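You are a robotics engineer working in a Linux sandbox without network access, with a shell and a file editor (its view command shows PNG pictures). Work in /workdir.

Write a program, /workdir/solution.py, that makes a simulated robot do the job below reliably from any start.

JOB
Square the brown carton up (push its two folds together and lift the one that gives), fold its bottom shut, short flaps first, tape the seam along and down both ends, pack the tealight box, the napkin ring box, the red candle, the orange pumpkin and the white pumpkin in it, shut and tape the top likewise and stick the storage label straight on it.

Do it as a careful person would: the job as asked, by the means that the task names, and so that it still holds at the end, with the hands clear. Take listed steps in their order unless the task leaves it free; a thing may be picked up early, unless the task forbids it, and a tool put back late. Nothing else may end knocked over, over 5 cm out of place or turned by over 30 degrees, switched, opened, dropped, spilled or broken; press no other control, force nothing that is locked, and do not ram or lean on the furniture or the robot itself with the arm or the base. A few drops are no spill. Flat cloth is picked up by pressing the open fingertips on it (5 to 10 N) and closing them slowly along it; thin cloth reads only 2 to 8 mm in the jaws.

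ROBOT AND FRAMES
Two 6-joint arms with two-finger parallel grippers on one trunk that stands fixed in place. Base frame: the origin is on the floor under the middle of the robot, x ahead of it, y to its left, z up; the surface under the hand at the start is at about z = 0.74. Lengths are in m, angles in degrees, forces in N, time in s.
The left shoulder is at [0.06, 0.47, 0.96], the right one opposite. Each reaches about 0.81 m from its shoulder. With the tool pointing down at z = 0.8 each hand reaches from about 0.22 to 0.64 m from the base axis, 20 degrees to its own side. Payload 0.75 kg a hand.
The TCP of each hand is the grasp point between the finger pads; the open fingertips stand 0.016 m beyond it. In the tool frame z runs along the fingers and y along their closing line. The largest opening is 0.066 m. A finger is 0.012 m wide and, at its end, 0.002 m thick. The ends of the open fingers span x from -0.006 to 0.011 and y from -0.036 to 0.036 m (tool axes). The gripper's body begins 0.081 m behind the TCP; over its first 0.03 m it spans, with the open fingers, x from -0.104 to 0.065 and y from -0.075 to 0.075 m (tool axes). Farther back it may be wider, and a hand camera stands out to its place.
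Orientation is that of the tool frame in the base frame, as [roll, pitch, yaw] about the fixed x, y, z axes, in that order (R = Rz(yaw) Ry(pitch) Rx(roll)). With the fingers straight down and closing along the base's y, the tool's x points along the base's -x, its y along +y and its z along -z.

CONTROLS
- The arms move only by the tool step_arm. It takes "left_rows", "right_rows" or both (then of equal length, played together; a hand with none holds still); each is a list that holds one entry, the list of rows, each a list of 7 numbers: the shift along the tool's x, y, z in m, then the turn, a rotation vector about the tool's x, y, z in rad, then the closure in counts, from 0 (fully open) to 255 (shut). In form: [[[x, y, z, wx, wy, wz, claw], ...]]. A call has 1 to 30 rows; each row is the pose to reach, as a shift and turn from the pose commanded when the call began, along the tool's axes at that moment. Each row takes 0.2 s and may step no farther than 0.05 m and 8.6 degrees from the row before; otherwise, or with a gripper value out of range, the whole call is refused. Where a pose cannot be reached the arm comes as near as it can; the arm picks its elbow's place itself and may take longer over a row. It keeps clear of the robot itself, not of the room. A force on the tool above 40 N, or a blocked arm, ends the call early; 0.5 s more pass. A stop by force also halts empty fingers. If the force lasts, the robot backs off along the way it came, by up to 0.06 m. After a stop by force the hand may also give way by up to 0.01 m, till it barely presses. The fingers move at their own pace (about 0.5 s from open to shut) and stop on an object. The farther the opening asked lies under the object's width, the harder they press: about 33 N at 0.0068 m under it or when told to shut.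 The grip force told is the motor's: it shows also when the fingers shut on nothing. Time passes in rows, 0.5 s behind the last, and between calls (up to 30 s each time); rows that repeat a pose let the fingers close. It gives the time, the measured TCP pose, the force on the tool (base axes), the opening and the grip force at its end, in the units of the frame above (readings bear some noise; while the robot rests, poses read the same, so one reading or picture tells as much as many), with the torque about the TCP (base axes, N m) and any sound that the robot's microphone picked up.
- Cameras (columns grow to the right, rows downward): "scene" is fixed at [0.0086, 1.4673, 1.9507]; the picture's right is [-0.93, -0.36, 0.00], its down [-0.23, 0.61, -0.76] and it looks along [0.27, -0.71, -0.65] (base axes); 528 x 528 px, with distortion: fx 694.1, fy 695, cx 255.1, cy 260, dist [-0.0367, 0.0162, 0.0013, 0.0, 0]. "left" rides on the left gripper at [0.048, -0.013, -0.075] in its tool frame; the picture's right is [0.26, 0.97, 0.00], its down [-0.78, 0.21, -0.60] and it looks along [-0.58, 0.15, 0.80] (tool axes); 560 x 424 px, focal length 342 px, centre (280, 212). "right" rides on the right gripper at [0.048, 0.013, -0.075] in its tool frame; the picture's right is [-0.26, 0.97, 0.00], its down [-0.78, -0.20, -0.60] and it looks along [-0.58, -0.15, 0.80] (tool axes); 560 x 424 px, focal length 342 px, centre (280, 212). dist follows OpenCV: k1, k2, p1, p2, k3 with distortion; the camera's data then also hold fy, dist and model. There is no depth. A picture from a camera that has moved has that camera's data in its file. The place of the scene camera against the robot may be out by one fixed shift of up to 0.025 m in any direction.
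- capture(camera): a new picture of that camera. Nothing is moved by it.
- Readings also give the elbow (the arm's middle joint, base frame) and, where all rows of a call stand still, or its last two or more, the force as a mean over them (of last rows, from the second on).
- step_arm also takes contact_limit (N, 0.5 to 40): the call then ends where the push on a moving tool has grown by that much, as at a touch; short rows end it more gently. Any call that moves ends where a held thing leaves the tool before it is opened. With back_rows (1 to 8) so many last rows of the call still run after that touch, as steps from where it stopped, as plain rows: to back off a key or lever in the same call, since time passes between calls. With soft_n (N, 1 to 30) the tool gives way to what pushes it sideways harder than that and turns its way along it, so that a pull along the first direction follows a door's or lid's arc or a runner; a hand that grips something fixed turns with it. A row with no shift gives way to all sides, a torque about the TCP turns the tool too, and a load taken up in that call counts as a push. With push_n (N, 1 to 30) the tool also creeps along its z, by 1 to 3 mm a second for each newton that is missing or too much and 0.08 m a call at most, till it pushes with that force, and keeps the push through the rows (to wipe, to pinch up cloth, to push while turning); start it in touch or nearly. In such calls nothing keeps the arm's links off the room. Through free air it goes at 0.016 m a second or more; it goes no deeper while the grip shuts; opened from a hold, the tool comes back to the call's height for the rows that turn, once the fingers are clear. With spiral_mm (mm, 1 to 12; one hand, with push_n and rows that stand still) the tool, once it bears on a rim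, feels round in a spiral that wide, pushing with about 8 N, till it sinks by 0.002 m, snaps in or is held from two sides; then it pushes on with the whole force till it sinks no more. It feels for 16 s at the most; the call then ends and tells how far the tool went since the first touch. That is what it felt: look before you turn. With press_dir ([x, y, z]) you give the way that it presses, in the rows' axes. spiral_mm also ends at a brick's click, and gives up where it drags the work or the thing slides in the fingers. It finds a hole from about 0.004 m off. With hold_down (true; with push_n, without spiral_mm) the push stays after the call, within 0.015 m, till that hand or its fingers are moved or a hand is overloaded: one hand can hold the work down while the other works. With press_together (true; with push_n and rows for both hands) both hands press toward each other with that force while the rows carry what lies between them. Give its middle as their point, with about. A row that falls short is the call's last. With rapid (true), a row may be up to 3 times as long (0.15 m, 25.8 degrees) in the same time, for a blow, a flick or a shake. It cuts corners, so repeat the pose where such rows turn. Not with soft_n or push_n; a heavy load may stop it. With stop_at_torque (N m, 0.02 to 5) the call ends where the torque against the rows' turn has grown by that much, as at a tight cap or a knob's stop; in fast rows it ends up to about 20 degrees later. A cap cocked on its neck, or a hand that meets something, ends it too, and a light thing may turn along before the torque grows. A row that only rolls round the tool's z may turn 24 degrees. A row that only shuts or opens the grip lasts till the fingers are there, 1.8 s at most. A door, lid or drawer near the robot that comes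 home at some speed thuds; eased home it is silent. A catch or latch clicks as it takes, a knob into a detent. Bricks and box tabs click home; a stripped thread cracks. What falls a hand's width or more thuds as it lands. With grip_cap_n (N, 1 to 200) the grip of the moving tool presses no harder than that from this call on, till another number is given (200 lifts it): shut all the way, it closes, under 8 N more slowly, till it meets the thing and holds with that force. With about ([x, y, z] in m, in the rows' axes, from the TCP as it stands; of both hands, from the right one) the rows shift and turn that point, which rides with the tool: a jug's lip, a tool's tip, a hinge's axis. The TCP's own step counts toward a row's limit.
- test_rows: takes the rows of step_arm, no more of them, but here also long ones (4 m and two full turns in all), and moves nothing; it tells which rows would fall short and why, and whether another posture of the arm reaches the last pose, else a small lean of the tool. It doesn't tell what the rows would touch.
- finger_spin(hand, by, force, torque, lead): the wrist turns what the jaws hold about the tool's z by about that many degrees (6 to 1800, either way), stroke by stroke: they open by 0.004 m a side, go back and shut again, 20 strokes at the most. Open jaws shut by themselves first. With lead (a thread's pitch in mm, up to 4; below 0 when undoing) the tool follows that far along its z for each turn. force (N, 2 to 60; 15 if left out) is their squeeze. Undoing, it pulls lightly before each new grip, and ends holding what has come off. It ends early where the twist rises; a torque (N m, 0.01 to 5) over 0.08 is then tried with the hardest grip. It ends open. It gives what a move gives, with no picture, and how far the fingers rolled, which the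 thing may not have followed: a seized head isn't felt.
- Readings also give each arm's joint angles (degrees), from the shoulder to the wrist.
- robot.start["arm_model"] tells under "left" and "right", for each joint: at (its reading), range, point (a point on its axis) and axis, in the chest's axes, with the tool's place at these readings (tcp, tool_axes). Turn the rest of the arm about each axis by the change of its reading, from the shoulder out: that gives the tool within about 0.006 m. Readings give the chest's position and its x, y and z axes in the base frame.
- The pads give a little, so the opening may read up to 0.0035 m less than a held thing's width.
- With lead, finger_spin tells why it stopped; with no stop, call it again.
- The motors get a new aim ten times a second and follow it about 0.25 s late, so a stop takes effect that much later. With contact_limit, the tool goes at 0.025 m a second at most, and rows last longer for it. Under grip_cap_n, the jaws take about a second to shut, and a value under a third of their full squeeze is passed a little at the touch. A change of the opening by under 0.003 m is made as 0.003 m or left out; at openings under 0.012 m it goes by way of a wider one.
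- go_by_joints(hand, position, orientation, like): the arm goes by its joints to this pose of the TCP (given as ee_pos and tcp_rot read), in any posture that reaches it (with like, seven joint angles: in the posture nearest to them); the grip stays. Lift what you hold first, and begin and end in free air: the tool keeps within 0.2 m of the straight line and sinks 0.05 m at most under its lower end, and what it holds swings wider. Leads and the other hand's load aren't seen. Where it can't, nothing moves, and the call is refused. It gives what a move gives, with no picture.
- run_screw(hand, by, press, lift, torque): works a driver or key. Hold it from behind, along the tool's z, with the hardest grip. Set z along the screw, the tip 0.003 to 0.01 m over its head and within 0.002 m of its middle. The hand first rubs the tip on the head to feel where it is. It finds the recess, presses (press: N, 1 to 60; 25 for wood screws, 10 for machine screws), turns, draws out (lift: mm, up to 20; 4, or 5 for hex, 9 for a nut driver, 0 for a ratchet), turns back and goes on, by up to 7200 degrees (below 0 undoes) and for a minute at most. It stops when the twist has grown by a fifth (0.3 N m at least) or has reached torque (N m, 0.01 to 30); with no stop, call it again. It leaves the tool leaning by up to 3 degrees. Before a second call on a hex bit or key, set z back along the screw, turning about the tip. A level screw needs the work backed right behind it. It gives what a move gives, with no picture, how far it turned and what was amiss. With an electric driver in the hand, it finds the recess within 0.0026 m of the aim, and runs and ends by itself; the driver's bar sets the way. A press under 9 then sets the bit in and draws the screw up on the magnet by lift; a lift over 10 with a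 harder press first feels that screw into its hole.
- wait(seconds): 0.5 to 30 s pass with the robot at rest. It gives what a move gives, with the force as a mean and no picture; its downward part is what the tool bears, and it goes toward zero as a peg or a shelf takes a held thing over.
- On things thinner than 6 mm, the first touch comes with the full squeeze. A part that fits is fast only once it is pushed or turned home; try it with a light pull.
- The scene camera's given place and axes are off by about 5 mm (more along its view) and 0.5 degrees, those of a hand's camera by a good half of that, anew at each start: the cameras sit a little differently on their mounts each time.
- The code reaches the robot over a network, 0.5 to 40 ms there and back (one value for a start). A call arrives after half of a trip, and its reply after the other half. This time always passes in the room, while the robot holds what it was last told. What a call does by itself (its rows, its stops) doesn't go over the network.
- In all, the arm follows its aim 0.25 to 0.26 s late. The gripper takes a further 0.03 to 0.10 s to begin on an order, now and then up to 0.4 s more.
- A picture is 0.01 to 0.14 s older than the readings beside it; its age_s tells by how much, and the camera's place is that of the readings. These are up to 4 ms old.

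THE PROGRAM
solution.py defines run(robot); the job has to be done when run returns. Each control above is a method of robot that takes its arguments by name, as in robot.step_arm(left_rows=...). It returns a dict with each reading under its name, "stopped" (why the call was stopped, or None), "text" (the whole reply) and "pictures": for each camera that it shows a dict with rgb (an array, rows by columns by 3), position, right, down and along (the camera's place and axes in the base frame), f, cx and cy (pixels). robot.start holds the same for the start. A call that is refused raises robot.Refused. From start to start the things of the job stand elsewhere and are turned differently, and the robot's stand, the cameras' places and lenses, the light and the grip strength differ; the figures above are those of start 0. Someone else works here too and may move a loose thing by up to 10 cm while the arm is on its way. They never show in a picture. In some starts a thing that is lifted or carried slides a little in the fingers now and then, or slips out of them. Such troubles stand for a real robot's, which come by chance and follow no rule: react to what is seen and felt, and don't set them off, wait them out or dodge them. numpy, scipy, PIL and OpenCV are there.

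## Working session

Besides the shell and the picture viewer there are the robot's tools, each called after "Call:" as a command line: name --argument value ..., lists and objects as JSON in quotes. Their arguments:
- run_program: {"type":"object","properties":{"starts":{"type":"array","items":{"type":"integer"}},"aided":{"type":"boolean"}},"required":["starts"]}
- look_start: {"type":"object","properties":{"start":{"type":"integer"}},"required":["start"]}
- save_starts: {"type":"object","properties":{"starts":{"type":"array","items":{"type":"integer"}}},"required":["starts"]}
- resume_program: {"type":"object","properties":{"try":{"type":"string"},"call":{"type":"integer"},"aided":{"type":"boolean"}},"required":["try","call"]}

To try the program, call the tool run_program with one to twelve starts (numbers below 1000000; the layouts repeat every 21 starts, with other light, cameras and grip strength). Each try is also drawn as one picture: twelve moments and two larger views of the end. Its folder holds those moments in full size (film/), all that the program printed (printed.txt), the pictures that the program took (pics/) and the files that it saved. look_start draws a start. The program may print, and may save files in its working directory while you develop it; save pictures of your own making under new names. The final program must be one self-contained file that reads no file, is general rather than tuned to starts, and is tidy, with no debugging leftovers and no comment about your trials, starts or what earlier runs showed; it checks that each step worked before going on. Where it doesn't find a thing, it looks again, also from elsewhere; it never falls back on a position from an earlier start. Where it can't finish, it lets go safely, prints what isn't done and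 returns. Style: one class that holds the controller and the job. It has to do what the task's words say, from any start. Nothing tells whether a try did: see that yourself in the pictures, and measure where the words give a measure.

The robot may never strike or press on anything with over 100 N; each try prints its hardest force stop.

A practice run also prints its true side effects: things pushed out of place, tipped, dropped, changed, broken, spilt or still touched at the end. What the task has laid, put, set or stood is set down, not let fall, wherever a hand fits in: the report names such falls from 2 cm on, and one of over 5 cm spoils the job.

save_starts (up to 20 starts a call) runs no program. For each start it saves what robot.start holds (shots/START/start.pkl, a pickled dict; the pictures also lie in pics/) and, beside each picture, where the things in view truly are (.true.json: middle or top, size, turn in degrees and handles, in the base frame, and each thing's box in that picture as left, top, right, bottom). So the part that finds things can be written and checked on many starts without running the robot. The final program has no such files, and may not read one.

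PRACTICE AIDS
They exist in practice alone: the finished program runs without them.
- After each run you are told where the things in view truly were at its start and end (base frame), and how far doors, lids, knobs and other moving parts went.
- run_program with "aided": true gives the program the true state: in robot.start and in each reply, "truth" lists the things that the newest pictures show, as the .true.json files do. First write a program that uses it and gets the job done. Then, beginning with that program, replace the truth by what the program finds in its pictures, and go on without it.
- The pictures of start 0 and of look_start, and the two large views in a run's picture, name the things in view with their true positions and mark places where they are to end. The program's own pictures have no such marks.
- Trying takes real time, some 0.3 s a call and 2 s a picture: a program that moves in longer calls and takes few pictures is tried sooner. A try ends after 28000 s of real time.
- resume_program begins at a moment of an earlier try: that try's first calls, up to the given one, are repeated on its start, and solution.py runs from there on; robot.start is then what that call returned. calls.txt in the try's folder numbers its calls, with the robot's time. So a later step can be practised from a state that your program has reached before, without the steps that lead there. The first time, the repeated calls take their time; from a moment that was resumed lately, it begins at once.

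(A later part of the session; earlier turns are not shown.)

```bash
cd /workdir && cat src/15_plan.py && cat dev/h.py && cat dev/sum.sh dev/lg.sh dev/tp.sh dev/s.sh
```

```text
    # ---------------------------------------------------------------- planning moves

    def room(self, *without):
        """Solids of the furniture, the loose things and the carton, but for those named."""
        solids = [] if "table" in without else [block(np.eye(4), [0, -1, 0], [1.2, 1, TABLE])]
        solids += self.fixtures
        for name, frame in self.things.items():
            if name not in without:
                solids += thing_solids(name, frame)
        return solids + ([] if "carton" in without or not self.carton else carton_solids(self.carton) + self.contents())

    def contents(self):
        """Solids of the items in the carton."""
        return [solid for name, frame in self.packed.items() for solid in thing_solids(name, self.carton.frame @ frame)]

    def margin(self, hand, q, solids, width=0.066):
        """How far an arm, its hand and what it holds keep from solids in a posture."""
        arm = self.arms[hand]
        joints, tool = arm_chain(hand, q + arm.offsets)[0], self.tool_at(hand, q)
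        points = [apply(tool, HAND_POINTS), apply(tool, finger_points(width))]
        if arm.holds:
            points += [apply(frame, block_points(-half, half, 0.025) if len(half) == 3 else lathe([half, half * [1, -1]]))
                       for frame, half in thing_solids(arm.holds, tool @ arm.grip)]
        upper_arm = pose((joints[1] + joints[2]) / 2, aim(joints[2] - joints[1], X + Y)), np.array([0.05, 0.15])
        return min(clearance(np.vstack(points), [*solids, upper_arm]), clearance(np.linspace(joints[2], joints[3], 12), solids, 0.095) - 0.045)

    def route(self, hand, target):
        """Postures by way of which an arm gets to a target posture clear of everything, and without holding the gun flat.

        Ways are grown at random from both ends till two of them can be joined.
        """
        armed = self.arms[hand].holds == GUN
        ends = np.array([self.arms[hand].goal, target])
        behind = block(pose([0.69, 0.1, TABLE], turn(Y, 38)), [0, -0.45, 0.12], [0.2, 0.45, 0.45])
        groups = [self.room(), self.arm_solids(OTHER[hand]), [behind]]
        margins = np.array([[self.margin(hand, q, solids) for q in ends] for solids in groups])
        steepest = max(0.4, *[abs(self.tool_at(hand, q)[2, 2]) for q in ends]) + 0.03 if armed else 1

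        def is_clear(q):
            gain = 0.04 * 0.99 ** tried * np.linalg.norm((ends - q) * SWEEP, axis=1)
            return abs(self.tool_at(hand, q)[2, 2]) <= steepest and all(
                self.margin(hand, q, solids) > min(0.03, *(near + gain)) - 0.004 for solids, near in zip(groups, margins))

        def is_open(start, end):
            return all(map(is_clear, self.dice.permutation(stages([start, end], 0.4))))

        def step_from(q):
            if self.dice.uniform() < 0.3:
                up, back = self.dice.uniform(0, 0.16), self.dice.uniform(0, 0.07) * self.dice.integers(2)
                return nearest_posture(hand, pose(up * Z) @ arm_chain(hand, q)[2] @ pose(-back * Z), q)[0]
            high = ends[self.dice.integers(2, size=6), range(6)]
            high[:3] = high[0] * self.dice.uniform(0.3, 1), *np.radians([-25, 115 if armed else 80])
            if armed:
                high[3:5] = np.copysign((1.5, 0.38), high[3:5])
            return q + min(1, self.dice.uniform(0, min(1.5, 0.2 + tried / 20))) * (self.dice.normal(high, min(0.4, tried / 300)) - q)

        ways = [[ends[0]]], [[ends[1]]]
        for tried in range(1200):
            own, others = ways[tried % 2], ways[1 - tried % 2]
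            way = own[int(len(own) * self.dice.uniform() ** 2)]
            if tried:
                way = [*way, step_from(way[-1])]
                if not (in_range(way[-1], 0.01) and way[-1][2] > 0.25 and is_open(*way[-2:])):
                    continue
                own.append(way)
            for other in sorted(others, key=lambda other: np.linalg.norm((other[-1] - way[-1]) * SWEEP))[:3]:
                if is_open(way[-1], other[-1]):
                    route = other + way[::-1] if tried % 2 else way + other[::-1]
                    for k in range(len(route) - 2, 0, -1):
                        if is_open(route[k - 1], route[k + 1]):
                            del route[k]
                    if tried > 100: self.say("route", hand, tried, len(route), margins.ravel())
                    return route[1:]
        raise Unfinished(f"the {hand} arm finds no free way")

    def travel(self, hand, q):
        self.swing(**{hand: self.route(hand, q)})

    def follow(self, hand, q, path):
        """Postures along a path of poses, beginning with q at the first; None if the arm cannot follow."""
        try:
            return self.track({hand: q}, {hand: path}, 0.15, 50, 0.03)[hand]
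        except Unfinished:
            return None

    def best(self, hand, path_of, options, solids, width=0.066, enough=0.015, onward=False):
        """The option whose path a hand can follow with most room, the earlier ones being preferred.

        Gives the option, the posture to begin in and the room; None if there is no path to follow.
        With onward, the hand is to go straight to the path from where it is.
        """
        best, top = None, -np.inf
        for rank, option in enumerate(options):
            liking = -0.005 * rank / len(options)
            if top > enough + liking - 1e-4:
                break
            path = path_of(*option)
            if not all(self.postures(hand, tool) for tool in path):
                continue
            for q in (self.follow(hand, self.arms[hand].goal, path[:1]) or [])[-1:] if onward else self.postures(hand, path[0]):
                chain = self.follow(hand, q, path)
                if chain:
                    room = min(self.margin(hand, step, solids, width) for step in chain)
                    straight = max(0, 0.3 - min(abs(step[4]) for step in chain))
                    merit = min(room, enough) + liking - straight / 40 - 1e-6 * np.abs(q - self.arms[hand].goal).sum()
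                    if merit > top:
                        best, top = SimpleNamespace(option=option, path=path, posture=q, room=room), merit
        return best

    def can(self, *choices):
        """Whether there is room for the best of some choices."""
        found = self.best(*choices)
        return found is not None and found.room > -0.004

    def plan(self, hand, path_of, options=((),), solids=(), width=0.066, onward=False):
        """Like best, where the job cannot go on without a path."""
        found = self.best(hand, path_of, options, solids, width, onward=onward)
        if found is None or found.room < -0.012:
            raise Unfinished(f"the {hand} hand has no {'room' if found else 'reach'} for its {path_of.__name__}")
        self.say("plan", hand, path_of.__name__, [o for o in found.option if np.ndim(o) < 2], round(found.room * 1e3), *(np.degrees([self.arms[hand].goal, found.posture]).round().astype(int) if getattr(self, "verbose", 0) else ()))
        return found

    def begin(self, hand, path_of, options=((),), solids=(), width=0.066):
        """Plan a path and bring the hand to its beginning."""
        found = self.plan(hand, path_of, options, solids, width)
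        self.travel(hand, found.posture)
        return found

    def rest(self, *hands):
        for hand in hands:
            self.travel(hand, np.radians(GUN_REST if self.arms[hand].holds == GUN else REST))

    def aim_camera(self, hand, target, bearing=0, slope=55, distance=0.35):
        """Bring a hand's camera to face a target, from a bearing beside the way to its shoulder."""
        arm = self.arms[hand]
        home = unit((SHOULDER[hand] - target) * [1, 1, 0])
        solids = self.room() + self.arm_solids(OTHER[hand])
        choices = []
        for aside, lower, farther, roll in itertools.product((0, -20, 20, -40, 40), (0, -12, 12), (0, 0.06), range(0, 360, 45)):
            way = turn(Z, bearing + aside) @ turn(np.cross(home, Z), slope - lower) @ home
            tool = pose(target + (distance + farther) * way, aim(-way, home) @ turn(Z, roll)) @ inverse(arm.mount)
            choices += [(np.abs(q - arm.goal).sum() + abs(aside) / 8 + abs(lower) / 6 + 30 * farther, q)
                        for q in self.postures(hand, tool, 0.1)]
        for _, q in sorted(choices, key=lambda choice: choice[0]):
            if self.margin(hand, q, solids) > 0.035:
                return self.travel(hand, q)
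        raise Unfinished(f"the {hand} camera cannot be brought to face {np.round(target, 2)}")

    def view_of(self, hand, target, *where):
        self.aim_camera(hand, target, *where)
        self.pause(0.5)
        return self.look(hand)
import sys, os, pickle, time
sys.path.insert(0,'/workdir/dev')
from job import *
np.set_printoptions(precision=4,suppress=True,linewidth=200)
DRY=[]
class Proxy:
    def __init__(s,r): s.r=r; s.n=0; s.start=r.start; s.Refused=r.Refused; s.T={}; s.fresh=set(); s.up(r.start)
    def up(s,x):
        s.fresh=set()
        for t in x.get('truth',[]) or []:
            n=t['name'].replace('brown carton ',''); s.T[n]=t; s.fresh.add(n)
    def __getattr__(s,k):
        f=getattr(s.r,k)
        def g(**a):
            x=f(**a); s.n+=1; s.up(x)
            extra=[l for l in x['text'].split('\n') if not l.startswith(('time:','left_','right_','chest','taken','stops so far','stopped in','heard: rip')) and 'joints allow' not in l]
            if x.get('stopped') or extra: [print(f'[{s.n}] !! {k}',x.get('stopped'),extra,file=f,flush=True) for f in (open('log.txt','a'),)]
            return x
        return g
class Dev(CartonPacker):
    def __init__(self,robot,state=None):
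        if state is None: super().__init__(Proxy(robot))
        else:
            d=pickle.load(open(state if state[0]=='/' else '/workdir/runs/'+state+'.pkl','rb')); n=d.pop('_n'); T=d.pop('_T')
            self.__dict__.update(d); self.robot=Proxy(robot); self.robot.n=n; self.robot.T={**T,**self.robot.T}; self.heard=''
            fresh=CartonPacker(robot) if 'left_joint angles' in robot.start else None
            for h in HANDS:
                for k,v in fresh.arms[h].__dict__.items(): self.arms[h].__dict__.setdefault(k,v)
            for k,v in fresh.__dict__.items(): self.__dict__.setdefault(k,v)
            if 'time' in robot.start: print('resumed',n,self.reply['time'],robot.start['time'])
        os.makedirs('v',exist_ok=True)
    def say(self,*a): print(f'[{self.robot.n} {self.reply["time"]:.0f}s]',*[round(float(x),4) if isinstance(x,(float,np.floating)) else x for x in a],flush=True,file=open('log.txt','a'))
    def note(self,reply):
        super().note(reply)
        with open('log.pk','ab') as f: pickle.dump({h:(self.robot.n,reply['time'],a.sent,a.read,a.goal,a.push,np.array(reply[h+'_force']),np.array(reply[h+'_moment']),a.width) for h,a in self.arms.items()},f)
        return reply
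    def mark(self,name):
        self.note(self.robot.wait(seconds=0.5))
        d={k:v for k,v in self.__dict__.items() if k!='robot'}; d['_n']=self.robot.n; d['_T']=self.robot.T
        pickle.dump(d,open(name+'.pkl','wb')); self.say('MARK',name)
    def look(self,hand,tag=''):
        v=super().look(hand); v.truth={k:self.robot.T[k] for k in self.robot.fresh}; v.tools={h:self.tool(h) for h in HANDS}; v.n=self.robot.n
        pickle.dump(v,open(f'v/{self.robot.n:04d}_{hand}{tag}.pkl','wb')); cv2.imwrite(f'v/{self.robot.n:04d}_{hand}{tag}.jpg',v.rgb[...,::-1])
        return v
    def report_carton(self,c,q,views):
        T=self.robot.T; e=''
        if 'left wall' in T and 'right wall' in T:
            B=true_box(self,0); e='err %s y%.1f'%(((c.frame-B)[:3,3]*1e3).round(),(np.degrees(np.arctan2(-c.frame[0,1],c.frame[1,1])-np.arctan2(B[1,0],B[0,0]))+90)%180-90)
        self.say('carton q%.2f'%q,e,'skew %.1f'%c.skew,c.upper.round()); self.st('',''); pickle.dump((self.carton,c,[v.n for v in views]),open(f'v/{self.robot.n:04d}.fit','wb'))
        for v in views: cv2.imwrite(f'v/{v.n:04d}_fit.jpg',draw(v,carton_solids(c)))
    def report_thing(self,name,frame,match,q):
        t=self.robot.T.get({GUN:'red tape gun',LABEL:'storage label'}.get(name,name)); e=''
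        if t: e=((frame[:3,3]-np.array(t['handles'][0] if name==GUN else t['centre']))*1e3).round(),'y%.0f'%((np.degrees(np.arctan2(frame[1,0],frame[0,0]))-t['yaw']+45)%90-45)
        self.say('see',name,'m%.2f q%.2f'%(match,q),*e)
    def report_gun(self,frame=None,q=0,views=(),tag=''):
        arm=self.arms['right']; G=self.tool('right')@arm.grip; g=self.robot.T.get('red tape gun'); B=self.carton.frame
        if frame is not None:
            D=inverse(G)@frame; self.say('gun fit q%.2f'%q,(D[:3,3]*1e3).round(),np.degrees(rotvec(D[:3,:3])).round(1)); G=frame
            for v in views:
                im=np.ascontiguousarray(v.rgb[...,::-1]); im[~v.clear]//=2
                for _,p in SHAPES[GUN]+[(0,lathe([(.012,-.025),(.012,.025)],ROLLER[:2]))]: cv2.polylines(im,[cv2.convexHull(project(v,apply(G,p))[0].round().astype(np.int32))],True,(255,255,0))
                cv2.imwrite(f'v/{v.n:04d}_fit.jpg',im)
        e=''
        if g:
            hd=np.array(g['handles'][0]); d=G[:3,:3].T@(np.array(g['centre'])-hd); T=self.robot.T
            sw=np.cross(unit([.0934,.017,0]),unit(d)); ro=hd+G[:3,:3]@cv2.Rodrigues(sw)[0]@[.2345,-.035,0]
            e='true',(apply(inverse(true_box(self,0)),ro)*1e3).round().astype(int),'sw',np.degrees(sw[1:]).round().astype(int)
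        self.say(tag,(apply(inverse(B)@G,ROLLER)*1e3).round().astype(int),*e,'w%.1f F%d q2 %.1f'%(arm.width*1e3,np.linalg.norm(arm.force),np.degrees(arm.asked-arm.read)[1]),self.heard.replace('heard: ',''))
    def report_label(self,tag,q=0,frame=None,views=()):
        if not views: self.snap()
        t=self.robot.T.get('storage label'); arm=self.arms['right']; e=''
        if t:
            F=self.tool('right')@arm.grip if arm.holds and tag!='laid' else self.carton.frame@pose(.058*Z,turn(Z,90))
            e=(apply(inverse(F),t['centre'])*1e3).round(),'tilt',t['tilt'],'y%.0f'%((t['yaw']-np.degrees(np.arctan2(F[1,1],F[0,1]))+45)%90-45)
        if frame is not None: D=inverse(F)@frame if t else frame; e=(*e,'fit',(D[:3,3]*1e3).round(),np.degrees(rotvec(D[:3,:3])).round(1))
        for v in views:
            im=np.ascontiguousarray(v.rgb[...,::-1]); cv2.polylines(im,[cv2.convexHull(project(v,apply(frame,SHAPES[LABEL][0][1]))[0].round().astype(np.int32))],True,(255,0,0)); cv2.imwrite(f'v/{v.n:04d}_fit.jpg',im)
        self.say('label',tag,'q%.2f'%q,*e)
    def attempt(self,step,*d):
        self.stepname=step.__name__+''.join('_'+x.split()[0] for x in d[:1] if x not in HANDS)
        while os.path.exists(self.stepname+'.pkl'): self.stepname+='2'
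        self.say('STEP',self.stepname)
        if step.__name__=='let_go' and not getattr(self,'LETGO',0): return
        ok=super().attempt(step,*d)
        if ok: self.done=getattr(self,'done',0)+1; self.mark(self.stepname)
        return ok
    def complain(self,t):
        import traceback
        self.nt=getattr(self,'nt',0)+1; self.say('TROUBLE',self.nt,self.stepname,str(t)[:130],'@',' '.join(f'{f.name}:{f.lineno}' for f in traceback.extract_tb(t.__traceback__)[1:]))
        self.snap('_trouble'); self.mark(f'trouble{self.nt}')
    def go_on(self,most=99):
        """work() without the steps already done"""
        A,k=self.attempt,[0]; d0=getattr(self,'done',0)
        def att(*a):
            k[0]+=1
            return True if k[0]<=d0 or k[0]>d0+most else A(*a)
        type(self).attempt,old=(lambda s,*a:att(*a)),type(self).attempt
        self.work()
    def plan(self,hand,path_of,options=((),),*a,**k): return super().plan(hand,path_of,getattr(self,'FORCE',{}).get(path_of.__name__,options),*a,**k)
    def snap(self,tag=''):
        p=self.robot.capture(camera='scene')['pictures']['scene']; cv2.imwrite(f'v/{self.robot.n:04d}_scene{tag}.jpg',p['rgb'][...,::-1])
    def st(self,tag='',hands='lr'):
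        T=self.robot.T; F=self.robot.fresh
        a=' '.join(''.join(w[0] for w in n.split())+f'={T[n]["now"]:.1f}' for n in sorted(F) if 'now' in T[n] and abs(T[n]['now'])>0.6 and not('bottom' in n and abs(T[n]['now']-90)<.6) and n!='back wall' and not(n=='left wall' and 'right wall' in F))
        c=T['brown carton'] if 'brown carton' in F else None
        self.say(tag,a,'C(%d %d %d y%d t%d)'%(*np.round(np.array(c['centre'])*1e3),c['yaw'],c['tilt']) if c else '',*['|%s e%d,%d,%d F%.1f,%.1f,%.0f w%.1f'%(h[0],*np.round((self.tool(h)-self.goal(h))[:3,3]*1e3),*self.felt(h),self.arms[h].width*1e3) for h in HANDS if h[0] in hands])

def readlog(run):
    out=[]
    with open(f'/workdir/runs/{run}/log.pk','rb') as f:
        while True:
            try: out.append(pickle.load(f))
            except EOFError: return out
def true_box(J,off=(-0.001,0.005,0)):
    T=J.robot.T; l,r=np.array(T['left wall']['centre']),np.array(T['right wall']['centre']); d=l-r
    return pose((l+r)/2+off,turn(Z,np.degrees(np.arctan2(-d[0],d[1]))))

def draw(v,solids):
    im=np.ascontiguousarray(v.rgb[...,::-1]); im[~v.clear]//=2
    P=np.vstack([apply(f,corners(-h,h)) for f,h in solids]); l,t=along_lines(P,np.vstack([BLOCK_EDGES+k for k in range(0,len(P),8)]),.006)
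    S=P[l[:,0]]*(1-t)+P[l[:,1]]*t
    for c,r in project(v,S[~hidden(v.frame[:3,3],S,solids)])[0].round().astype(int):
        if 0<=c<560 and 0<=r<424: im[r,c]=(255,255,0)
    return im
#!/bin/bash
# sum.sh RUN : troubles and last step per start
for d in $(ls -dv /workdir/runs/$1_start*); do echo "== $(basename $d): $(grep -h STEP $d/log.txt | tail -1) $(tail -1 $d/printed.txt | cut -c1-40)"; grep -h TROUBLE $d/log.txt | sed 's/a move fell short: stopped in //; s/; the commanded pose is now the measured one//; s/ (the readings.*@/ @/; s/TROUBLE //' | cut -c1-${W:-190} | head -${N:-5}; done
#!/bin/bash
cut -c1-150 /workdir/runs/$1/log.txt | sed 's/  */ /g; s/\[ /[/g; s/ [0-9]*s\]/]/; s/ F[0-9]* q2 [-.0-9]*//; s/true/t/'
#!/bin/bash
# tp.sh RUN_startK : tape summary
/workdir/dev/lg.sh $1 | grep -E "\] tape |plan right (up|roll)|TROUBLE" | awk '/\] tape /{for(i=3;i<=NF;i++) if($i!="." && (!(i in m) || $i+0>m[i])) m[i]=$i+0; n++; if(n==4){s="tape"; for(i=3;i<=20;i++) s=s" "((i in m)?m[i]:"."); print $1,s; n=0; delete m}; next} /plan/{printf "%s%s%s ",$5,$6,$7; next} {print substr($0,1,60)}'
#!/bin/bash
# s.sh 'regex of plan names' [layouts]   (env STEPS)
p=$1; shift
OMP_NUM_THREADS=1 python3 /workdir/dev/sim.py -v "$@" 2>&1| grep -E "^plan \w+ ($p)|^route| ok |FAIL|ARMS|Error|job.py.*line.*ZZZ" | tr '\n' ';' | sed 's/plan //g; s/right //g; s/left //g; s/np.float64//g; s/, /,/g; s/};/}\n/g'
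```

```bash
cd /workdir && grep -n "feel(\|felt(" src/*.py; dev/lg.sh 086_start8 | sed -n '/STEP square_up/,$p' | head -40 | cut -c1-150; echo; dev/lg.sh 086_start0 | sed -n '/STEP square_up/,/MARK/p' | cut -c1-150
```

```text
src/10_ctrl.py:377:    def feel(self, way, most, *hands):
src/10_ctrl.py:386:    def felt(self, hand):
src/40_carton.py:144:        self.feel(-Z, 0.04, *feeling)
[40] STEP square_up
[46] carton q0.49 skew -87.0 [0. 0. 0. 0.]
[46] lw=2.0 C(499 -54 742 y-92 t0)
[46] plan left slide ['left', 25] 36
[47] plan right slide ['right', 25] -4
[59] carton q0.51 skew -88.0 [0. 0. 0. 0.]
[59] lw=2.0 C(526 -21 742 y-91 t0)
[66] check ('left', 'right') q0.48 [-0. -1. -4.]
[75] level {'left': np.float64(-0.0013727339806132166), 'right': np.float64(9.012679563225046e-05)}
[75] felt rw=2.0 C(526 -21 746 y-91 t2) |l e2,-1,6 F-0.7,0.6,-6 w65.9 |r e0,-1,4 F-1.4,-0.6,4 w23.7
[78] pinch rw=2.0 C(525 -21 745 y-90 t2) |l e-5,-9,3 F-0.5,3.1,-4 w65.9 |r e-4,8,0 F0.7,-2.4,-5 w24.5
[79] bend 17 rw=2.0 C(525 -21 752 y-90 t2) |l e-5,-9,3 F-0.8,3.4,-3 w65.9 |r e-4,8,-1 F1.6,-1.7,-15 w24.6
[79] TROUBLE 1 square_up the carton's fold slips from the fingers @ square_up:1339 bend:1321
[81] MARK trouble1
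[94] carton q0.55 err [-8. 3. 2.] y-0.0 skew -88.7 [0. 0. 0. 0.]
[94] rw=2.0 C(524 -20 742 y-90 t0)
[98] check ('left', 'right') q0.50 [-0. -2. -1.]
[109] level {'left': np.float64(0.000589277125300991), 'right': np.float64(0.0017702080941957021)}
[109] felt rw=2.0 C(524 -20 746 y-90 t2) |l e4,-1,5 F1.5,-1.1,-4 w65.9 |r e1,0,6 F-2.2,-0.8,6 w23.7
[112] pinch rw=2.0 C(525 -18 744 y-91 t1) |l e-1,-9,6 F0.2,2.6,-3 w65.9 |r e-1,7,0 F0.5,-2.7,-0 w24.2
[113] bend 17 rw=2.0 C(524 -18 748 y-90 t2) |l e-2,-9,3 F0.3,2.6,-2 w65.9 |r e-3,8,-2 F1.2,-1.8,-14 w24.6
[113] TROUBLE 2 square_up the carton's fold slips from the fingers @ square_up:1339 bend:1321
[115] MARK trouble2
[128] carton q0.53 err [-9. 3. 1.] y-0.3 skew -88.5 [0. 0. 0. 0.]
[128] rw=2.0 C(525 -17 742 y-90 t0)
[132] check ('left', 'right') q0.52 [2. -1. -2.]
[140] level {'left': np.float64(0.0013104218942106005), 'right': np.float64(0.0032253893774327747)}
[140] felt rw=2.0 C(524 -17 746 y-90 t2) |l e2,0,5 F-0.7,0.8,-2 w65.9 |r e1,-1,4 F-1.3,-0.6,3 w23.7
[143] pinch rw=2.0 C(525 -16 744 y-91 t1) |l e-2,-9,3 F-0.3,3.1,-1 w65.9 |r e-1,7,0 F1.3,-2.3,-5 w24.6
[144] bend 17 rw=2.0 C(525 -16 748 y-91 t2) |l e-2,-9,3 F-0.3,3.1,-1 w65.9 |r e-2,7,-2 F1.5,-1.9,-7 w24.8
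[144] TROUBLE 3 square_up the carton's fold slips from the fingers @ square_up:1339 bend:1321
[146] MARK trouble3
[159] carton q0.53 err [-7. 3. 2.] y-0.5 skew -88.4 [0. 0. 0. 0.]
[159] rw=2.0 C(526 -12 742 y-91 t0)
[163] check ('left', 'right') q0.53 [3. -4. -5.]
[171] level {'left': np.float64(0.0003505551073644808), 'right': np.float64(0.002595599462958731)}
[171] felt rw=2.0 C(526 -12 746 y-91 t2) |l e1,-1,4 F-2.0,1.8,-2 w65.9 |r e1,0,4 F-1.2,-0.5,3 w23.7
[174] pinch rw=2.0 C(527 -11 744 y-91 t1) |l e-4,-9,3 F-0.1,2.8,-3 w65.9 |r e-2,7,0 F-0.0,-2.7,-3 w24.5
[175] bend 16 rw=2.0 C(527 -10 748 y-92 t2) |l e-3,-9,4 F-0.2,2.9,1 w65.9 |r e-3,7,-2 F0.8,-1.9,-14 w24.6
[175] TROUBLE 4 square_up the carton's fold slips from the fingers @ square_up:1339 bend:1321

[40] STEP square_up
[46] carton q0.56 err [8. -1. -1.] y-0.0 skew -87.3 [0. 0. 0. 0.]
[46] lw=2.0 C(428 234 742 y-93 t0)
[50] check ('left', 'right') q0.57 [-1. -3. -2.]
[58] level {'left': np.float64(0.0067176726506741335), 'right': np.float64(0.004436907225686015)}
[58] felt lw=2.0 C(427 235 746 y-92 t2) |l e1,1,5 F-4.6,1.6,-2 w65.9 |r e1,1,5 F-1.0,-1.2,4 w23.7
[61] pinch lw=2.0 C(426 237 743 y-92 t0) |l e1,-1,3 F-1.7,4.5,-1 w65.9 |r e1,2,1 F-0.1,-4.0,0 w24.4
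[62] bend 4 lw=2.0 C(426 237 748 y-92 t2) |l e1,-1,3 F-1.6,4.5,-1 w65.9 |r e0,2,-3 F0.5,-2.5,-10 w25.0
[63] bend 4 lw=5.0 C(426 237 746 y-92 t1) |l e1,-1,3 F-1.8,8.6,-1 w65.9 |r e-1,2,-2 F0.9,-5.8,-11 w25.4
[64] bend 5 lw=8.8 C(425 236 742 y-92 t0) |l e1,-1,3 F-2.0,12.4,2 w65.9 |r e-2,3,-2 F1.0,-6.7,-10 w26.0
[65] bend 5 lw=12.3 C(426 236 742 y-92 t0) |l e1,-1,3 F-2.3,12.5,2 w65.9 |r e-1,3,-3 F1.9,-5.6,-21 w26.2
[66] bend 6 lw=21.2 C(426 236 743 y-92 t0) |l e1,-1,3 F-3.0,10.1,-0 w65.9 |r e0,4,2 F3.2,-4.3,-19 w26.0
[67] bend 7 lw=32.6 C(426 235 743 y-92 t0) |l e2,-2,3 F-2.4,6.9,2 w65.3 |r e0,5,5 F3.0,-1.6,-13 w25.0
[68] bend 6 lw=44.1 C(426 235 743 y-92 t0) |l e2,-2,3 F-2.2,4.8,2 w65.3 |r e0,4,3 F1.4,-1.7,-5 w24.6
[69] bend 7 lw=82.2 C(418 126 808 y-92 t33) |l e-2,-4,-1 F0.7,1.2,-4 w65.9 |r e-3,3,1 F-0.4,-2.0,-5 w24.1
[70] bend 9 lw=135.0 C(417 155 847 y-92 t62) |l e-3,-6,0 F0.9,0.6,-4 w65.9 |r e-7,5,-1 F-1.2,-3.4,-1 w24.1
[72] bend 4 lw=106.7 C(420 145 796 y-92 t27) |l e-1,-1,1 F-0.0,1.6,6 w65.9 |r e-1,2,-1 F-0.0,-1.4,4 w24.4
[73] bend -12 ftf=1.2 lw=90.7 C(426 130 760 y-91 t9) |l e3,8,0 F-1.0,3.6,9 w65.9 |r e9,-7,1 F-0.4,-2.6,2 w24.4
[81] carton q0.55 err [7. -1. 0.] y-0.0 skew -6.3 [0. 0. 0. 0.]
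[81] rw=84.0 C(427 131 742 y-90 t0)
[82] MARK square_up
```

```bash
cd /workdir && cat src/60_pack.py src/70_label.py
```

```text
    # ---------------------------------------------------------------- packing

    @staticmethod
    def item_grip(pitch, yaw, tilt=0):
        """Tool pose about an item's middle: pitched about the jaws' line, and tilted along it."""
        side = turn(Z, yaw) @ turn(Y, tilt)
        return pose(side @ Z * (0.007 + abs(tilt) / 3000), side @ turn(X, -pitch) @ aim(-Z, X))

    def inside(self, frame):
        """Whether a thing lies within the carton's walls."""
        return (np.abs(apply(inverse(self.carton.frame), frame[:3, 3])) < (*HALF, CREASE[0])).all()

    def ways_in(self, name, grip):
        """The choices for lowering an item, held with a grip, into the carton.

        The hand leans across the carton, so that its rail stays in the middle while its fingers reach one of two rows.
        """
        points, half = apply(grip, SHAPES[name][0][1]), SHAPES[name][0][1].max(0)
        outline = [point * [1, 1, 0] for point in block_points(-half, half) if name not in ROUND or np.hypot(*point[:2]) < half[0] + 0.001]
        packed = self.contents()

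        def held(row, pitch):
            return turn(Y, -23 * row) @ turn(X, -pitch) @ aim(-Z, X)

        def lower(level, row, y, pitch):
            rotation = held(row, pitch)
            bottom = FLOOR + 0.002 + level - CREASE[0] - (points @ rotation.T)[:, 2].min()
            return [self.carton.frame @ pose([0.035 * row, along, z], turned) for along, z, turned in (
                (min(y, 0), 0.19, held(row, 35)), (y, 0.1, rotation), (y, bottom + 0.02, rotation), (y, bottom, rotation))]

        def choices(places):
            free = [(level, row, y) for level, row, y in places if clearance(
                apply(self.carton.frame @ pose([0.045 * row, y, level - 0.026], turn(Z, 90)), outline), packed) > -0.004]
            return "left", lower, [(*place, pitch) for place in free for pitch in (0, 10, 20, 25, 30, -6)
                                   if (held(place[1], pitch) @ grip[:3, 2])[2] > (0.86 if name in ROUND else 0.91)], packed + carton_solids(self.carton)[:8], 0.056

        usual = choices([(0, 1, y) for y in (0.06, 0.004, -0.054, -0.062)] if name in ROUND else [(0, -1, y) for y in (0.048, -0.05)])
        return usual if usual[2] else choices(itertools.product((0, 0.04), (-1, 1), np.arange(-0.07, 0.061, 0.01)))

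    def ways_to_take(self, name):
        """The choices for taking an item squarely, with a grip that also fits into the carton."""
        def take(*angles):
            grip = self.things[name] @ self.item_grip(*angles)
            return [grip @ pose(-0.06 * Z), grip, pose(0.06 * Z) @ grip]

        pitches = [pitch for pitch in (0, 10, 20, 30, 40) if self.can(*self.ways_in(name, inverse(self.item_grip(pitch, 90))))]
        if not pitches:
            raise Unfinished(f"no free place for the {name} is within reach")
        yaws = range(0, 360, 20) if name in ROUND else (90, -90)
        return "left", take, list(itertools.product(pitches, yaws)), self.room("table", name)

    def take_item(self, name, ways):
        """Grip an item in one of the ways that ways(name) gives, and tell the rest of that path."""
        self.arms["left"].claw, self.arms["left"].point = OPEN, TIP * Z
        path = self.come_to("left", name, lambda: self.begin(*ways(name))).path
        self.move(0.06, exact=True, left=path[1])
        self.grasp("left", name, 11)
        return path[2:]

    def ways_to_shift(self, name):
        """The choices for moving an item, with whatever grip reaches it, to a free spot near the left arm."""
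        start, solids = self.things[name], self.room("table", name)
        spots = [np.array([x, y, start[2, 3]]) for x in np.arange(self.table_edge + 0.07, 0.64, 0.03) for y in np.arange(0.17, 0.55, 0.03)]
        spots = [spot for spot in spots if np.linalg.norm(spot - SHOULDER["left"]) < 0.61 and clearance(spot[None], solids, 0.1) > 0.06]
        spots.sort(key=lambda spot: abs(np.linalg.norm(spot - start[:3, 3]) - 0.08))

        def shift(angles, spot=start[:3, 3], lift=0.002):
            grip = start @ self.item_grip(*angles)
            end = pose(spot - start[:3, 3]) @ grip
            return [grip @ pose(-0.06 * Z), grip, pose(lift * Z) @ grip, pose(lift * Z) @ end, end]

        grips = itertools.product((0, 20, 30, 40), range(0, 360, 10), (0,) if name in ROUND else (0, 12, -12, 22, -22))
        askew = {grip: np.hypot(grip[1] % 180 - 90, grip[2]) * (name not in ROUND) for grip in grips}
        angles = self.plan("left", shift, [(grip,) for grip in sorted(askew, key=askew.get) if askew[grip] < 38], solids).option
        return "left", shift, [(*angles, spot, lift) for lift in (0.002, 0.048) for spot in spots[:10]], solids

    def shift_item(self, name):
        self.move(0.08, exact=True, left=self.take_item(name, self.ways_to_shift))
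        self.release("left")
        self.move(left=self.goal("left") @ pose(-0.06 * Z))

    def clear_way(self):
        """Bring items aside that the standing carton would cut off from the left hand."""
        if self.arms["left"].holds:
            self.set_down("left")
        for name in ITEMS:
            way = np.linspace(SHOULDER["left"][:2], self.things[name][:2, 3])
            if np.linalg.norm(way - WORK_PLACE, axis=1).min() < 0.16:
                self.shift_item(name)

    def look_inside(self, name, near, within):
        """Look down into the open carton, bring its place up to date and tell whether an item shows in it, if only in the shade."""
        view = self.view_of("left", apply(self.carton.frame, -0.04 * Z), 0, 80, 0.36)
        carton, quality = self.fit_carton([view], self.carton, 0.005, 2, 0, 2)
        self.report_carton(carton, quality, [view])
        if quality < FAIR_FIT or gap(carton.frame, self.carton.frame)[0] > 0.004:
            self.see_carton(("left", "left"), skew=0)
        return any(self.recognise(name, [picture], near, within) and self.inside(self.things[name])
                   for picture in (view, altered(view, rgb=view.rgb * 2.2, tints=None)))

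    def pack(self, name):
        """Take an item from the table and set it down in a free place in the carton."""
        arm = self.arms["left"]
        if arm.holds and (self.troubles > 1 or not self.can(*self.ways_in(name, arm.grip))):
            self.set_down("left")
        if not arm.holds:
            if self.troubles and self.look_inside(name, self.carton.frame, 0.14):
                return self.note_packed(name)
            self.arrange("packing")
            self.rest("right")
            if not self.can(*self.ways_to_take(name)):
                self.shift_item(name)
            self.move(0.08, left=self.take_item(name, self.ways_to_take))
        plan = self.begin(*self.ways_in(name, arm.grip))
        path, row = plan.path, plan.option[1]
        self.check_carton("left")
        for tool in path[1:]:
            self.move(0.07, 30, exact=tool is not path[-1], left=tool)
            self.st("in", "l")
        if arm.width < ITEM_WIDTH[0]:
            raise Unfinished(f"the {name} is no longer in the hand")
        self.release("left", min(arm.width + 0.013, 0.064))
        self.things[name] = pose(0.008 * row * self.carton.frame[:3, 0]) @ self.things[name]
        self.move(0.08, 30, left=path[-2::-1])
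        self.look_inside(name, self.things[name], 0.025)
        self.note_packed(name)

    def note_packed(self, name):
        self.packed[name] = inverse(self.carton.frame) @ self.things.pop(name)

    # ---------------------------------------------------------------- the label

    def fetch_label(self):
        """Pinch the label's free end and draw it off its feeder."""
        arm = self.arms["right"]

        def peel(yaw, pitch):
            rotation = turn(Y, pitch) @ turn(Z, yaw) @ aim(X, Z)
            return [self.things[LABEL] @ at_tip([x, 0, z], rotation)
                    for x, z in ((-0.1, 0.03), (-0.07, 0), (-0.043, -0.004), (-0.055, 0.015), (-0.1, 0.13))]

        arm.claw, arm.point = closure(0.022), TIP * Z
        options = list(itertools.product((0, 15, -15, 30, -30), (35, 40, 45, 50)))
        plan = self.come_to("right", LABEL, lambda: self.begin("right", peel, options, self.room(LABEL), 0.022))
        place = self.things[LABEL]
        for tool in plan.path[1:3]:
            self.move(0.04, exact=True, right=tool)
        self.grasp("right", LABEL, 200)
        arm.grip = inverse(at_tip([-0.043, 0, 0], turn(Y, -DROOP) @ turn(Z, plan.option[0]) @ aim(X, Z)))
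        self.move(0.04, right=plan.path[3:])
        frame, quality = self.fit_thing(LABEL, [self.look("right")], place, (0.002, 0.002, 0.001, 0, 0, 0.02))
        self.report_label("left behind", quality)
        if quality > 0.45:
            arm.holds, self.things[LABEL] = None, frame
            raise Unfinished("the label stays on its feeder")

    def stick_label(self):
        """Lay the label on the top along the seam, hold it down while the fingers leave it, and press it on all over."""
        arm = self.arms["right"]
        self.see_carton(("left", "left"), skew=0, flaps=0)
        if not arm.holds:
            self.arrange("folding")
            self.fetch_label()
        top = self.carton.frame @ pose((CREASE[0] + CARD / 2) * Z, turn(Z, 90))

        def lay(aside):
            return [top @ at_tip([x, aside, z], turn(Y, pitch + DROOP), -0.043 * X) @ inverse(arm.grip) for x, z, pitch in (
                (-0.028, 0.11, 20), (-0.028, 0.07, 20), (-0.031, 0.05, 25), (-0.036, 0.025, 38), (-0.038, 0.012, 47),
                (-0.08, 0.012, 47), (-0.12, 0.07, 47))]

        def bear(x, lean=35):
            return [top @ at_tip([x, aside, z], turn(Y, lean) @ aim(-Z, -Y)) for z in (0.035, 0.014, 0.004)]

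        def dab(x):
            self.move(0.06, pushes={"left": 0 * Z}, left=[self.shifted("left", 0.01 * Z), bear(x)[1]])
            self.move(0.03, pushes={"left": -8 * Z}, left=[bear(x)[2]] * 3)

        aside, = self.begin("right", lay, [(-0.044,), (0.044,)], self.room("carton")).option
        frame = self.tool("right") @ arm.grip
        views = [self.view_of("left", frame[:3, 3], 0, 55, 0.25)]
        frame, quality = self.fit_thing(LABEL, views, frame, (0.003, 0.006, 0, 0, 0, 0.12))
        self.report_label("in hand", quality, frame, views)
        if quality > 0.3:
            arm.grip = inverse(self.tool("right")) @ frame
        path = lay(aside)
        self.arms["left"].claw, self.arms["left"].point = closure(0.045), TIP * Z
        self.begin("left", bear, [(0.09,)])
        self.check_carton("left")
        self.move(0.05, exact=True, right=path[:2])
        self.move(0.03, 20, right=path[2:5])
        self.report_label("laid")
        dab(0.017)
        self.release("right", 0.017)
        self.move(0.03, right=path[5:])
        self.report_label("left")
        for x in (0.047, 0.03, 0, -0.03, -0.047):
            dab(x)
        self.move(0.06, pushes={"left": 0 * Z}, left=self.shifted("left", 0.05 * Z))
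        wanted = self.things[LABEL] = top @ pose(aside * Y)
        self.rest("right")
        views = [self.view_of("left", wanted[:3, 3], 0, 70, 0.25)]
        frame, quality = self.fit_thing(LABEL, views, wanted, (0.008, 0.008, 0.001, 0, 0, 0.1))
        self.report_label("stuck", quality, frame, views)
        if quality < 0.3 or gap(frame, wanted)[1] > 8:
            raise Unfinished("the label is not straight on the top")
```

```bash
cd /workdir && grep -h "!!" runs/086_start*/log.txt | cut -c1-420 | head -24; grep -h "out of reach" runs/0[5-8]*_start*/log.txt | grep '!!' | cut -c1-300 | head
```

```text
[281] !! step_arm None ['heard: snap']
[401] !! step_arm None ['heard: snap']
[771] !! step_arm None ['heard: snap']
[922] !! step_arm None ['heard: snap']
[301] !! step_arm None ['heard: snap']
[423] !! step_arm None ['heard: snap']
[566] !! step_arm None ['heard: snap']
[961] !! step_arm None ['heard: snap']
[962] !! step_arm stopped in row 17 (right hand): the force on the tool passed its limit at 40 N (the readings are from after the stop); the commanded pose is now the measured one []
[1101] !! step_arm None ['heard: snap']
[1224] !! step_arm None ['heard: snap']
[56] !! step_arm None ["left hand out of reach, approached as far as the arm can: row 1 (row 1: the arm can't take that pose from this posture; short by 0.0 m and 4.0 degrees)"]
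[92] !! step_arm stopped in row 3 (left hand): the force on the tool passed its limit at 45 N (the readings are from after the stop); the commanded pose is now the measured one []
[104] !! step_arm stopped in row 3 (left hand): the force on the tool passed its limit at 58 N (the readings are from after the stop); the commanded pose is now the measured one []
[107] !! step_arm stopped in row 5 (left hand): the force on the tool passed its limit at 54 N (the readings are from after the stop); the commanded pose is now the measured one []
[110] !! step_arm stopped in row 5 (left hand): the force on the tool passed its limit at 54 N (the readings are from after the stop); the commanded pose is now the measured one []
[155] !! step_arm stopped in row 3 (left hand): the force on the tool passed its limit at 55 N (the readings are from after the stop); the commanded pose is now the measured one []
[158] !! step_arm stopped in row 5 (left hand): the force on the tool passed its limit at 49 N (the readings are from after the stop); the commanded pose is now the measured one []
[161] !! step_arm stopped in row 5 (left hand): the force on the tool passed its limit at 68 N (the readings are from after the stop); the commanded pose is now the measured one []
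[199] !! step_arm stopped in row 3 (left hand): the force on the tool passed its limit at 45 N (the readings are from after the stop); the commanded pose is now the measured one []
[202] !! step_arm stopped in row 5 (left hand): the force on the tool passed its limit at 52 N (the readings are from after the stop); the commanded pose is now the measured one []
[205] !! step_arm stopped in row 5 (left hand): the force on the tool passed its limit at 49 N (the readings are from after the stop); the commanded pose is now the measured one []
[287] !! step_arm None ['heard: snap']
[693] !! step_arm None ['heard: snap']
[56] !! step_arm None ["left hand out of reach, approached as far as the arm can: row 1 (row 1: the arm can't take that pose from this posture; short by 0.0 m and 4.0 degrees)"]
```

```bash
cd /workdir && cat src/35_things.py; sed -n '/def look/,/return/p' src/20_calib.py src/30_see.py | head -50
```

```text
    # ---------------------------------------------------------------- taking things

    def resting(self, name, frame):
        """Where a thing comes to rest under a frame: on the table, or on the carton's floor."""
        frame = pose([*frame[:2, 3], TABLE + REST_HEIGHT[name]], aim(Z, frame[:3, 1]))
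        return pose(FLOOR * self.inside(frame) * Z) @ frame

    def recognise(self, name, views, near=None, within=0.13):
        """Note where a thing lies, if the views show it clearly."""
        frame, match = self.spot(name, views, near, within)
        frame, quality = self.fit_thing(name, views, self.resting(name, frame))
        self.report_thing(name, frame, match, quality)
        if match > LEAST_MATCH.get(name, 0.4) and quality > 0.25:
            self.things[name] = frame
            return True
        return False

    def locate(self, hand, name):
        """Look for a thing where it was last seen, then from other sides, then all over the table."""
        last = self.things.get(name)
        views = []
        for where in ((0, 62, 0.3), (35, 55, 0.38), (-35, 55, 0.38)) if last is not None else ():
            views.append(self.view_of(hand, apply(last, SHAPES[name][-1][1].mean(0)), *where))
            if self.recognise(name, views, last):
                return
        self.rest(OTHER[hand])
        views = [self.view_of(hand, np.array([x, -SIDE[hand] * y, TABLE]), 0, 62, 0.4)
                 for x, y in ((0.35, 0.45), (0.58, 0.42), (0.58, 0.15), (0.35, 0.15))]
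        if not self.recognise(name, views):
            raise Unfinished(f"the {name} is not to be seen")

    def come_to(self, hand, name, approach):
        """Find a thing and approach it, again if it has moved meanwhile; gives the plan that approach() made."""
        for _ in range(3):
            self.locate(hand, name)
            plan = approach()
            self.settle(hand)
            frame, quality = self.fit_thing(name, [self.look(hand)], self.things[name])
            self.report_thing(name, frame, 0, quality)
            if quality > 0.25 and gap(frame, self.things[name])[0] < 0.008:
                return plan
        raise Unfinished(f"the {name} does not stay where it is seen")

    def grasp(self, hand, name, force):
        """Shut a hand on a thing."""
        arm, widths = self.arms[hand], HELD_WIDTH.get(name, ITEM_WIDTH)
        self.claw(6, force, **{hand: SHUT})
        self.say("grasp", name, arm.width, self.reply[f"{hand}_finger_force"])
        if not widths[0] < arm.width < widths[1]:
            self.claw(**{hand: OPEN})
            raise Unfinished(f"the fingers miss the {name}")
        arm.holds, arm.grip = name, inverse(self.tool(hand)) @ self.things.pop(name)

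    def release(self, hand, width=0.066):
        """Open a hand, and note where what it held now lies."""
        arm = self.arms[hand]
        self.things[arm.holds] = self.resting(arm.holds, self.tool(hand) @ arm.grip)
        arm.holds, arm.load, arm.point = None, None, TIP * Z
        self.claw(3, 200, **{hand: closure(width)})

    def set_down(self, hand):
        """Lay what a hand holds on a free part of the table."""
        arm = self.arms[hand]

        def lower(x, y, yaw):
            place = pose([x, -SIDE[hand] * y, TABLE + 0.023], turn(Z, yaw) @ turn(Y, 55 * (arm.holds == LABEL)))
            return [pose(height * Z) @ place @ inverse(arm.grip) for height in (0.1, 0.03 * (arm.holds == LABEL))]

        spots = itertools.product((0.45, 0.37, 0.53), (0.35, 0.45, 0.25, 0.15), range(0, 360, 45))
        path = self.begin(hand, lower, list(spots), self.room("table")).path
        self.move(0.06, **{hand: path[1]})
        self.release(hand)
        self.move(**{hand: path[0]})
    def look(self, hand):
        """A picture from a hand's camera, with the camera's true pose."""
        shot = self.robot.capture(camera=hand)["pictures"][hand]
        arm = self.arms[hand]
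        told = pose(shot["position"], aim(shot["along"], shot["down"])) @ inverse(camera_mount(hand))
        q = nearest_posture(hand, told, arm.read)[0]
        view = SimpleNamespace(hand=hand, q=q if np.abs(q - arm.read).max() < 0.03 else arm.read,
                               rgb=np.asarray(shot["rgb"], np.uint8), f=shot["f"], tints=None,
                               centre=np.array([shot["cx"], shot["cy"]]) - 0.5)
        view.frame = self.tool_at(hand, view.q) @ arm.mount
        view.clear = self.past_arms(view, self.tool_at(hand, view.q), arm.width, self.arm_solids(OTHER[hand])[:9])
        return view
```

```bash
cd /workdir && for s in 0 1 4; do echo == $s; dev/lg.sh 086_start$s | grep -E "\] tape " | cut -c1-100 | head -24; done
```

```text
== 0
[305] tape . . . . . . . 69 68 70 70 72 . . . . . .
[305] tape . . . 56 54 50 46 39 33 25 15 7 3 0 0 . . .
[305] tape . . . . . . . . . . . . . 68 69 79 76 76
[305] tape 45 39 41 -14 -16 -15 -12 -10 -7 -2 1 4 8 14 24 . . .
[423] tape . . . . . . . . 41 48 51 56 64 . . . . .
[423] tape . . . 48 44 46 41 44 50 46 33 21 9 7 6 . . .
[423] tape . . . 53 52 52 56 58 57 59 58 57 57 52 . . . .
[423] tape 48 45 48 -14 -15 -15 -13 -10 -7 -3 0 3 7 14 19 . . .
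[798] tape . . . . . . . 71 70 74 71 73 . . . . . .
[798] tape . . . 55 53 51 46 40 33 25 19 14 9 7 7 . . .
[798] tape . . . . . . . . . . . . . 67 68 75 73 61
[798] tape 39 38 43 -9 -10 -9 -7 -2 0 3 8 11 14 17 25 . . .
[944] tape . . . . . . 69 70 65 65 65 71 71 . . . . .
[944] tape . . . 42 44 46 46 45 43 40 33 26 22 19 19 . . .
[944] tape . . . 52 53 56 55 58 58 57 56 58 57 . . . . .
[944] tape 41 47 49 -9 -10 -9 -6 -3 0 4 7 9 11 16 26 . . .
== 1
[326] tape . . . . . . . 70 71 72 71 75 . . . . . .
[326] tape . . . 56 53 50 48 42 35 28 22 17 12 15 . . . .
[326] tape . . . . . . . . . . . . . 67 69 78 79 84
[326] tape 47 49 52 -8 -8 -8 -5 . . . . . . . . . . .
[472] tape . . . . . . . . 69 69 71 70 . . . . . .
[472] tape . . . 55 52 47 46 40 32 25 18 13 9 6 7 . . .
[472] tape . . . . . . . . . . . . . . 73 82 79 79
[472] tape 40 43 41 -9 -8 -8 -5 -1 1 5 8 12 14 18 25 . . .
[588] tape . . . . . . . 47 44 46 56 60 . . . . . .
[588] tape . . . 57 49 47 47 49 44 56 45 36 26 26 . . . .
[588] tape . . . 50 49 52 56 57 56 54 56 55 58 . . . . .
[588] tape 39 47 40 -9 -11 -8 -6 . . . . . . . . . . .
[995] tape . . . . . . . . . 68 72 70 68 . . . . .
[995] tape . . . 57 53 53 49 46 37 33 26 23 18 16 11 . . .
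[995] tape . . . . . . . . . . . . . . 68 80 80 8
[995] tape 32 44 34 1 0 0 3 . . . . . . . . . . .
[1126] tape . . . . . . . . 69 72 72 71 . . . . . .
[1126] tape . . . 56 54 50 51 44 40 32 28 23 20 19 . . . .
[1126] tape . . . . . . . . . . . . . . 68 78 80 73
[1126] tape 45 40 41 2 0 0 2 . . . . . . . . . . .
[1246] tape . . . . . 65 65 71 70 62 62 62 . . . . . .
[1246] tape . . . 44 46 44 42 45 38 35 30 29 25 29 . . . .
[1246] tape . . . 48 49 53 54 55 56 55 57 55 . . . . . .
[1246] tape 31 31 38 1 -2 0 1 . . . . . . . . . . .
== 4
[314] tape . . . . . . . 70 69 71 72 71 . . . . . .
[314] tape . . . 55 53 50 52 45 39 34 30 28 26 25 . . . .
[314] tape . . . . . . . . . . . . . 66 67 78 76 80
[314] tape 43 45 64 1 -1 0 4 . . . . . . . . . . .
[718] tape . . . . . . . . 69 70 71 71 . . . . . .
[718] tape . . . 54 52 51 50 45 41 36 31 26 25 20 . . . .
[718] tape . . . . . . . . . . . . . 67 67 76 75 2
[718] tape 52 52 50 8 6 8 11 . . . . . . . . . . .
[867] tape . . . . . . . 72 74 73 72 73 . . . . . .
[867] tape . . . 52 51 51 48 47 41 36 31 28 25 . . . . .
[867] tape . . . . . . . . . . . . . 67 68 78 76 72
[867] tape 47 46 44 7 7 9 11 . . . . . . . . . . .
[988] tape . . . . . 69 70 72 73 70 66 67 69 . . . . .
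[988] tape . . . 53 52 48 49 48 39 35 29 29 30 21 . . . .
[988] tape . . . 49 52 53 55 57 57 55 52 52 53 55 . . . .
[988] tape 45 36 44 8 5 9 12 . . . . . . . . . . .
[1107] tape . . . . . 70 69 71 70 72 67 66 68 . . . . .
[1107] tape . . . 55 50 50 51 46 40 35 35 33 30 . . . . .
[1107] tape . . . 50 52 51 55 56 56 55 54 52 54 58 . . . .
[1107] tape 42 41 50 7 6 7 14 . . . . . . . . . . .
```

```bash
cd /workdir && N=8 dev/sum.sh 086 | sed -n 1,30p | cut -c1-200; dev/lg.sh 086_start4 | sed -n '/^\[86[0-9]\]/p;/^\[98[0-9]\]/p' | grep -v "\] tape " | cut -c1-170
```

```text
== 086_start0: [1016 1813s] STEP rest The carton is packed, taped and labelled
[305 513s] 1 seal the tape does not cover the seam and both ends @ seal:2080 check_tape:1770
[798 1397s] 2 seal2 the tape does not cover the seam and both ends @ seal:2080 check_tape:1770
[839 1507s] 3 seal2 the carton is not where it was @ seal:2075 tape_seam:1721 check_carton:1223
== 086_start1: [1248 2254s] STEP let_go Not done: tape the top and put the gun b
[326 553s] 1 seal the tape does not cover the seam and both ends @ seal:2080 check_tape:1770
[432 752s] 2 seal the right hand cannot reach [ 0.388 -0.386  0.856] @ seal:2079 return_gun:1648 move:578 track:562 posture:487
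[472 832s] 3 seal the tape does not cover the seam and both ends @ seal:2080 check_tape:1770
[964 1681s] 4 seal2 row 17 (right hand): the force on the tool passed its limit at 40 N @ seal:2075 tape_seam:1742 draw_in_gun:1791 swing:589 play:531
[995 1752s] 5 seal2 the tape does not cover the seam and both ends @ seal:2080 check_tape:1770
[1126 2014s] 6 seal2 the tape does not cover the seam and both ends @ seal:2080 check_tape:1770
[1246 2253s] 7 seal2 the tape does not cover the seam and both ends @ seal:2080 check_tape:1770
== 086_start2: [193 303s] STEP let_go Not done: square the carton up; stand it
[79 119s] 1 square_up the carton's fold slips from the fingers @ square_up:1339 bend:1321
[115 168s] 2 square_up the carton's fold slips from the fingers @ square_up:1339 bend:1321
[157 229s] 3 square_up the carton's fold slips from the fingers @ square_up:1340 bend:1321
[191 302s] 4 square_up the carton's fold slips from the fingers @ square_up:1339 bend:1321
== 086_start4: [1109 1907s] STEP let_go Not done: tape the top and put the gun b
[718 1184s] 1 seal2 the tape does not cover the seam and both ends @ seal:2080 check_tape:1770
[867 1466s] 2 seal2 the tape does not cover the seam and both ends @ seal:2080 check_tape:1770
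[988 1687s] 3 seal2 the tape does not cover the seam and both ends @ seal:2080 check_tape:1770
[1107 1906s] 4 seal2 the tape does not cover the seam and both ends @ seal:2080 check_tape:1770
== 086_start8: [177 255s] STEP let_go Not done: square the carton up; stand it
[79 116s] 1 square_up the carton's fold slips from the fingers @ square_up:1339 bend:1321
[113 164s] 2 square_up the carton's fold slips from the fingers @ square_up:1339 bend:1321
[144 209s] 3 square_up the carton's fold slips from the fingers @ square_up:1339 bend:1321
[175 254s] 4 square_up the carton's fold slips from the fingers @ square_up:1339 bend:1321
== 086_start16: [238 320s] STEP let_go Not done: square the carton up; stand it
[58 93s] 1 clear_way a move fell short: out of reach @ clear_way:1940 shift_item:1930 release:1172 claw:610 play:531
[112 158s] 2 square_up row 5 (left hand): the force on the tool passed its limit at 54 N @ square_up:1340 bend:1317 move:578 play:533 play:533 play:531
[861] carton q0.55 err [0. -1. -0.] y0.2 skew 2.3 [74. 90. 82. 87.]
[861] btf=90.2 ftf=90.3 ltf=90.0 rtf=90.0 rw=87.7 C(453 21 797 y-57 t90)
[867] TROUBLE 2 seal2 the tape does not cover the seam and both ends @ seal:2080 check_tape:1770
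[869] MARK trouble2
[982] carton q0.60 err [1. -2. -1.] y0.5 skew 2.4 [74. 88. 69. 90.]
[982] btf=90.3 ftf=90.3 ltf=90.0 rtf=90.0 rw=87.7 C(452 21 797 y-57 t90)
[988] TROUBLE 3 seal2 the tape does not cover the seam and both ends @ seal:2080 check_tape:1770
```

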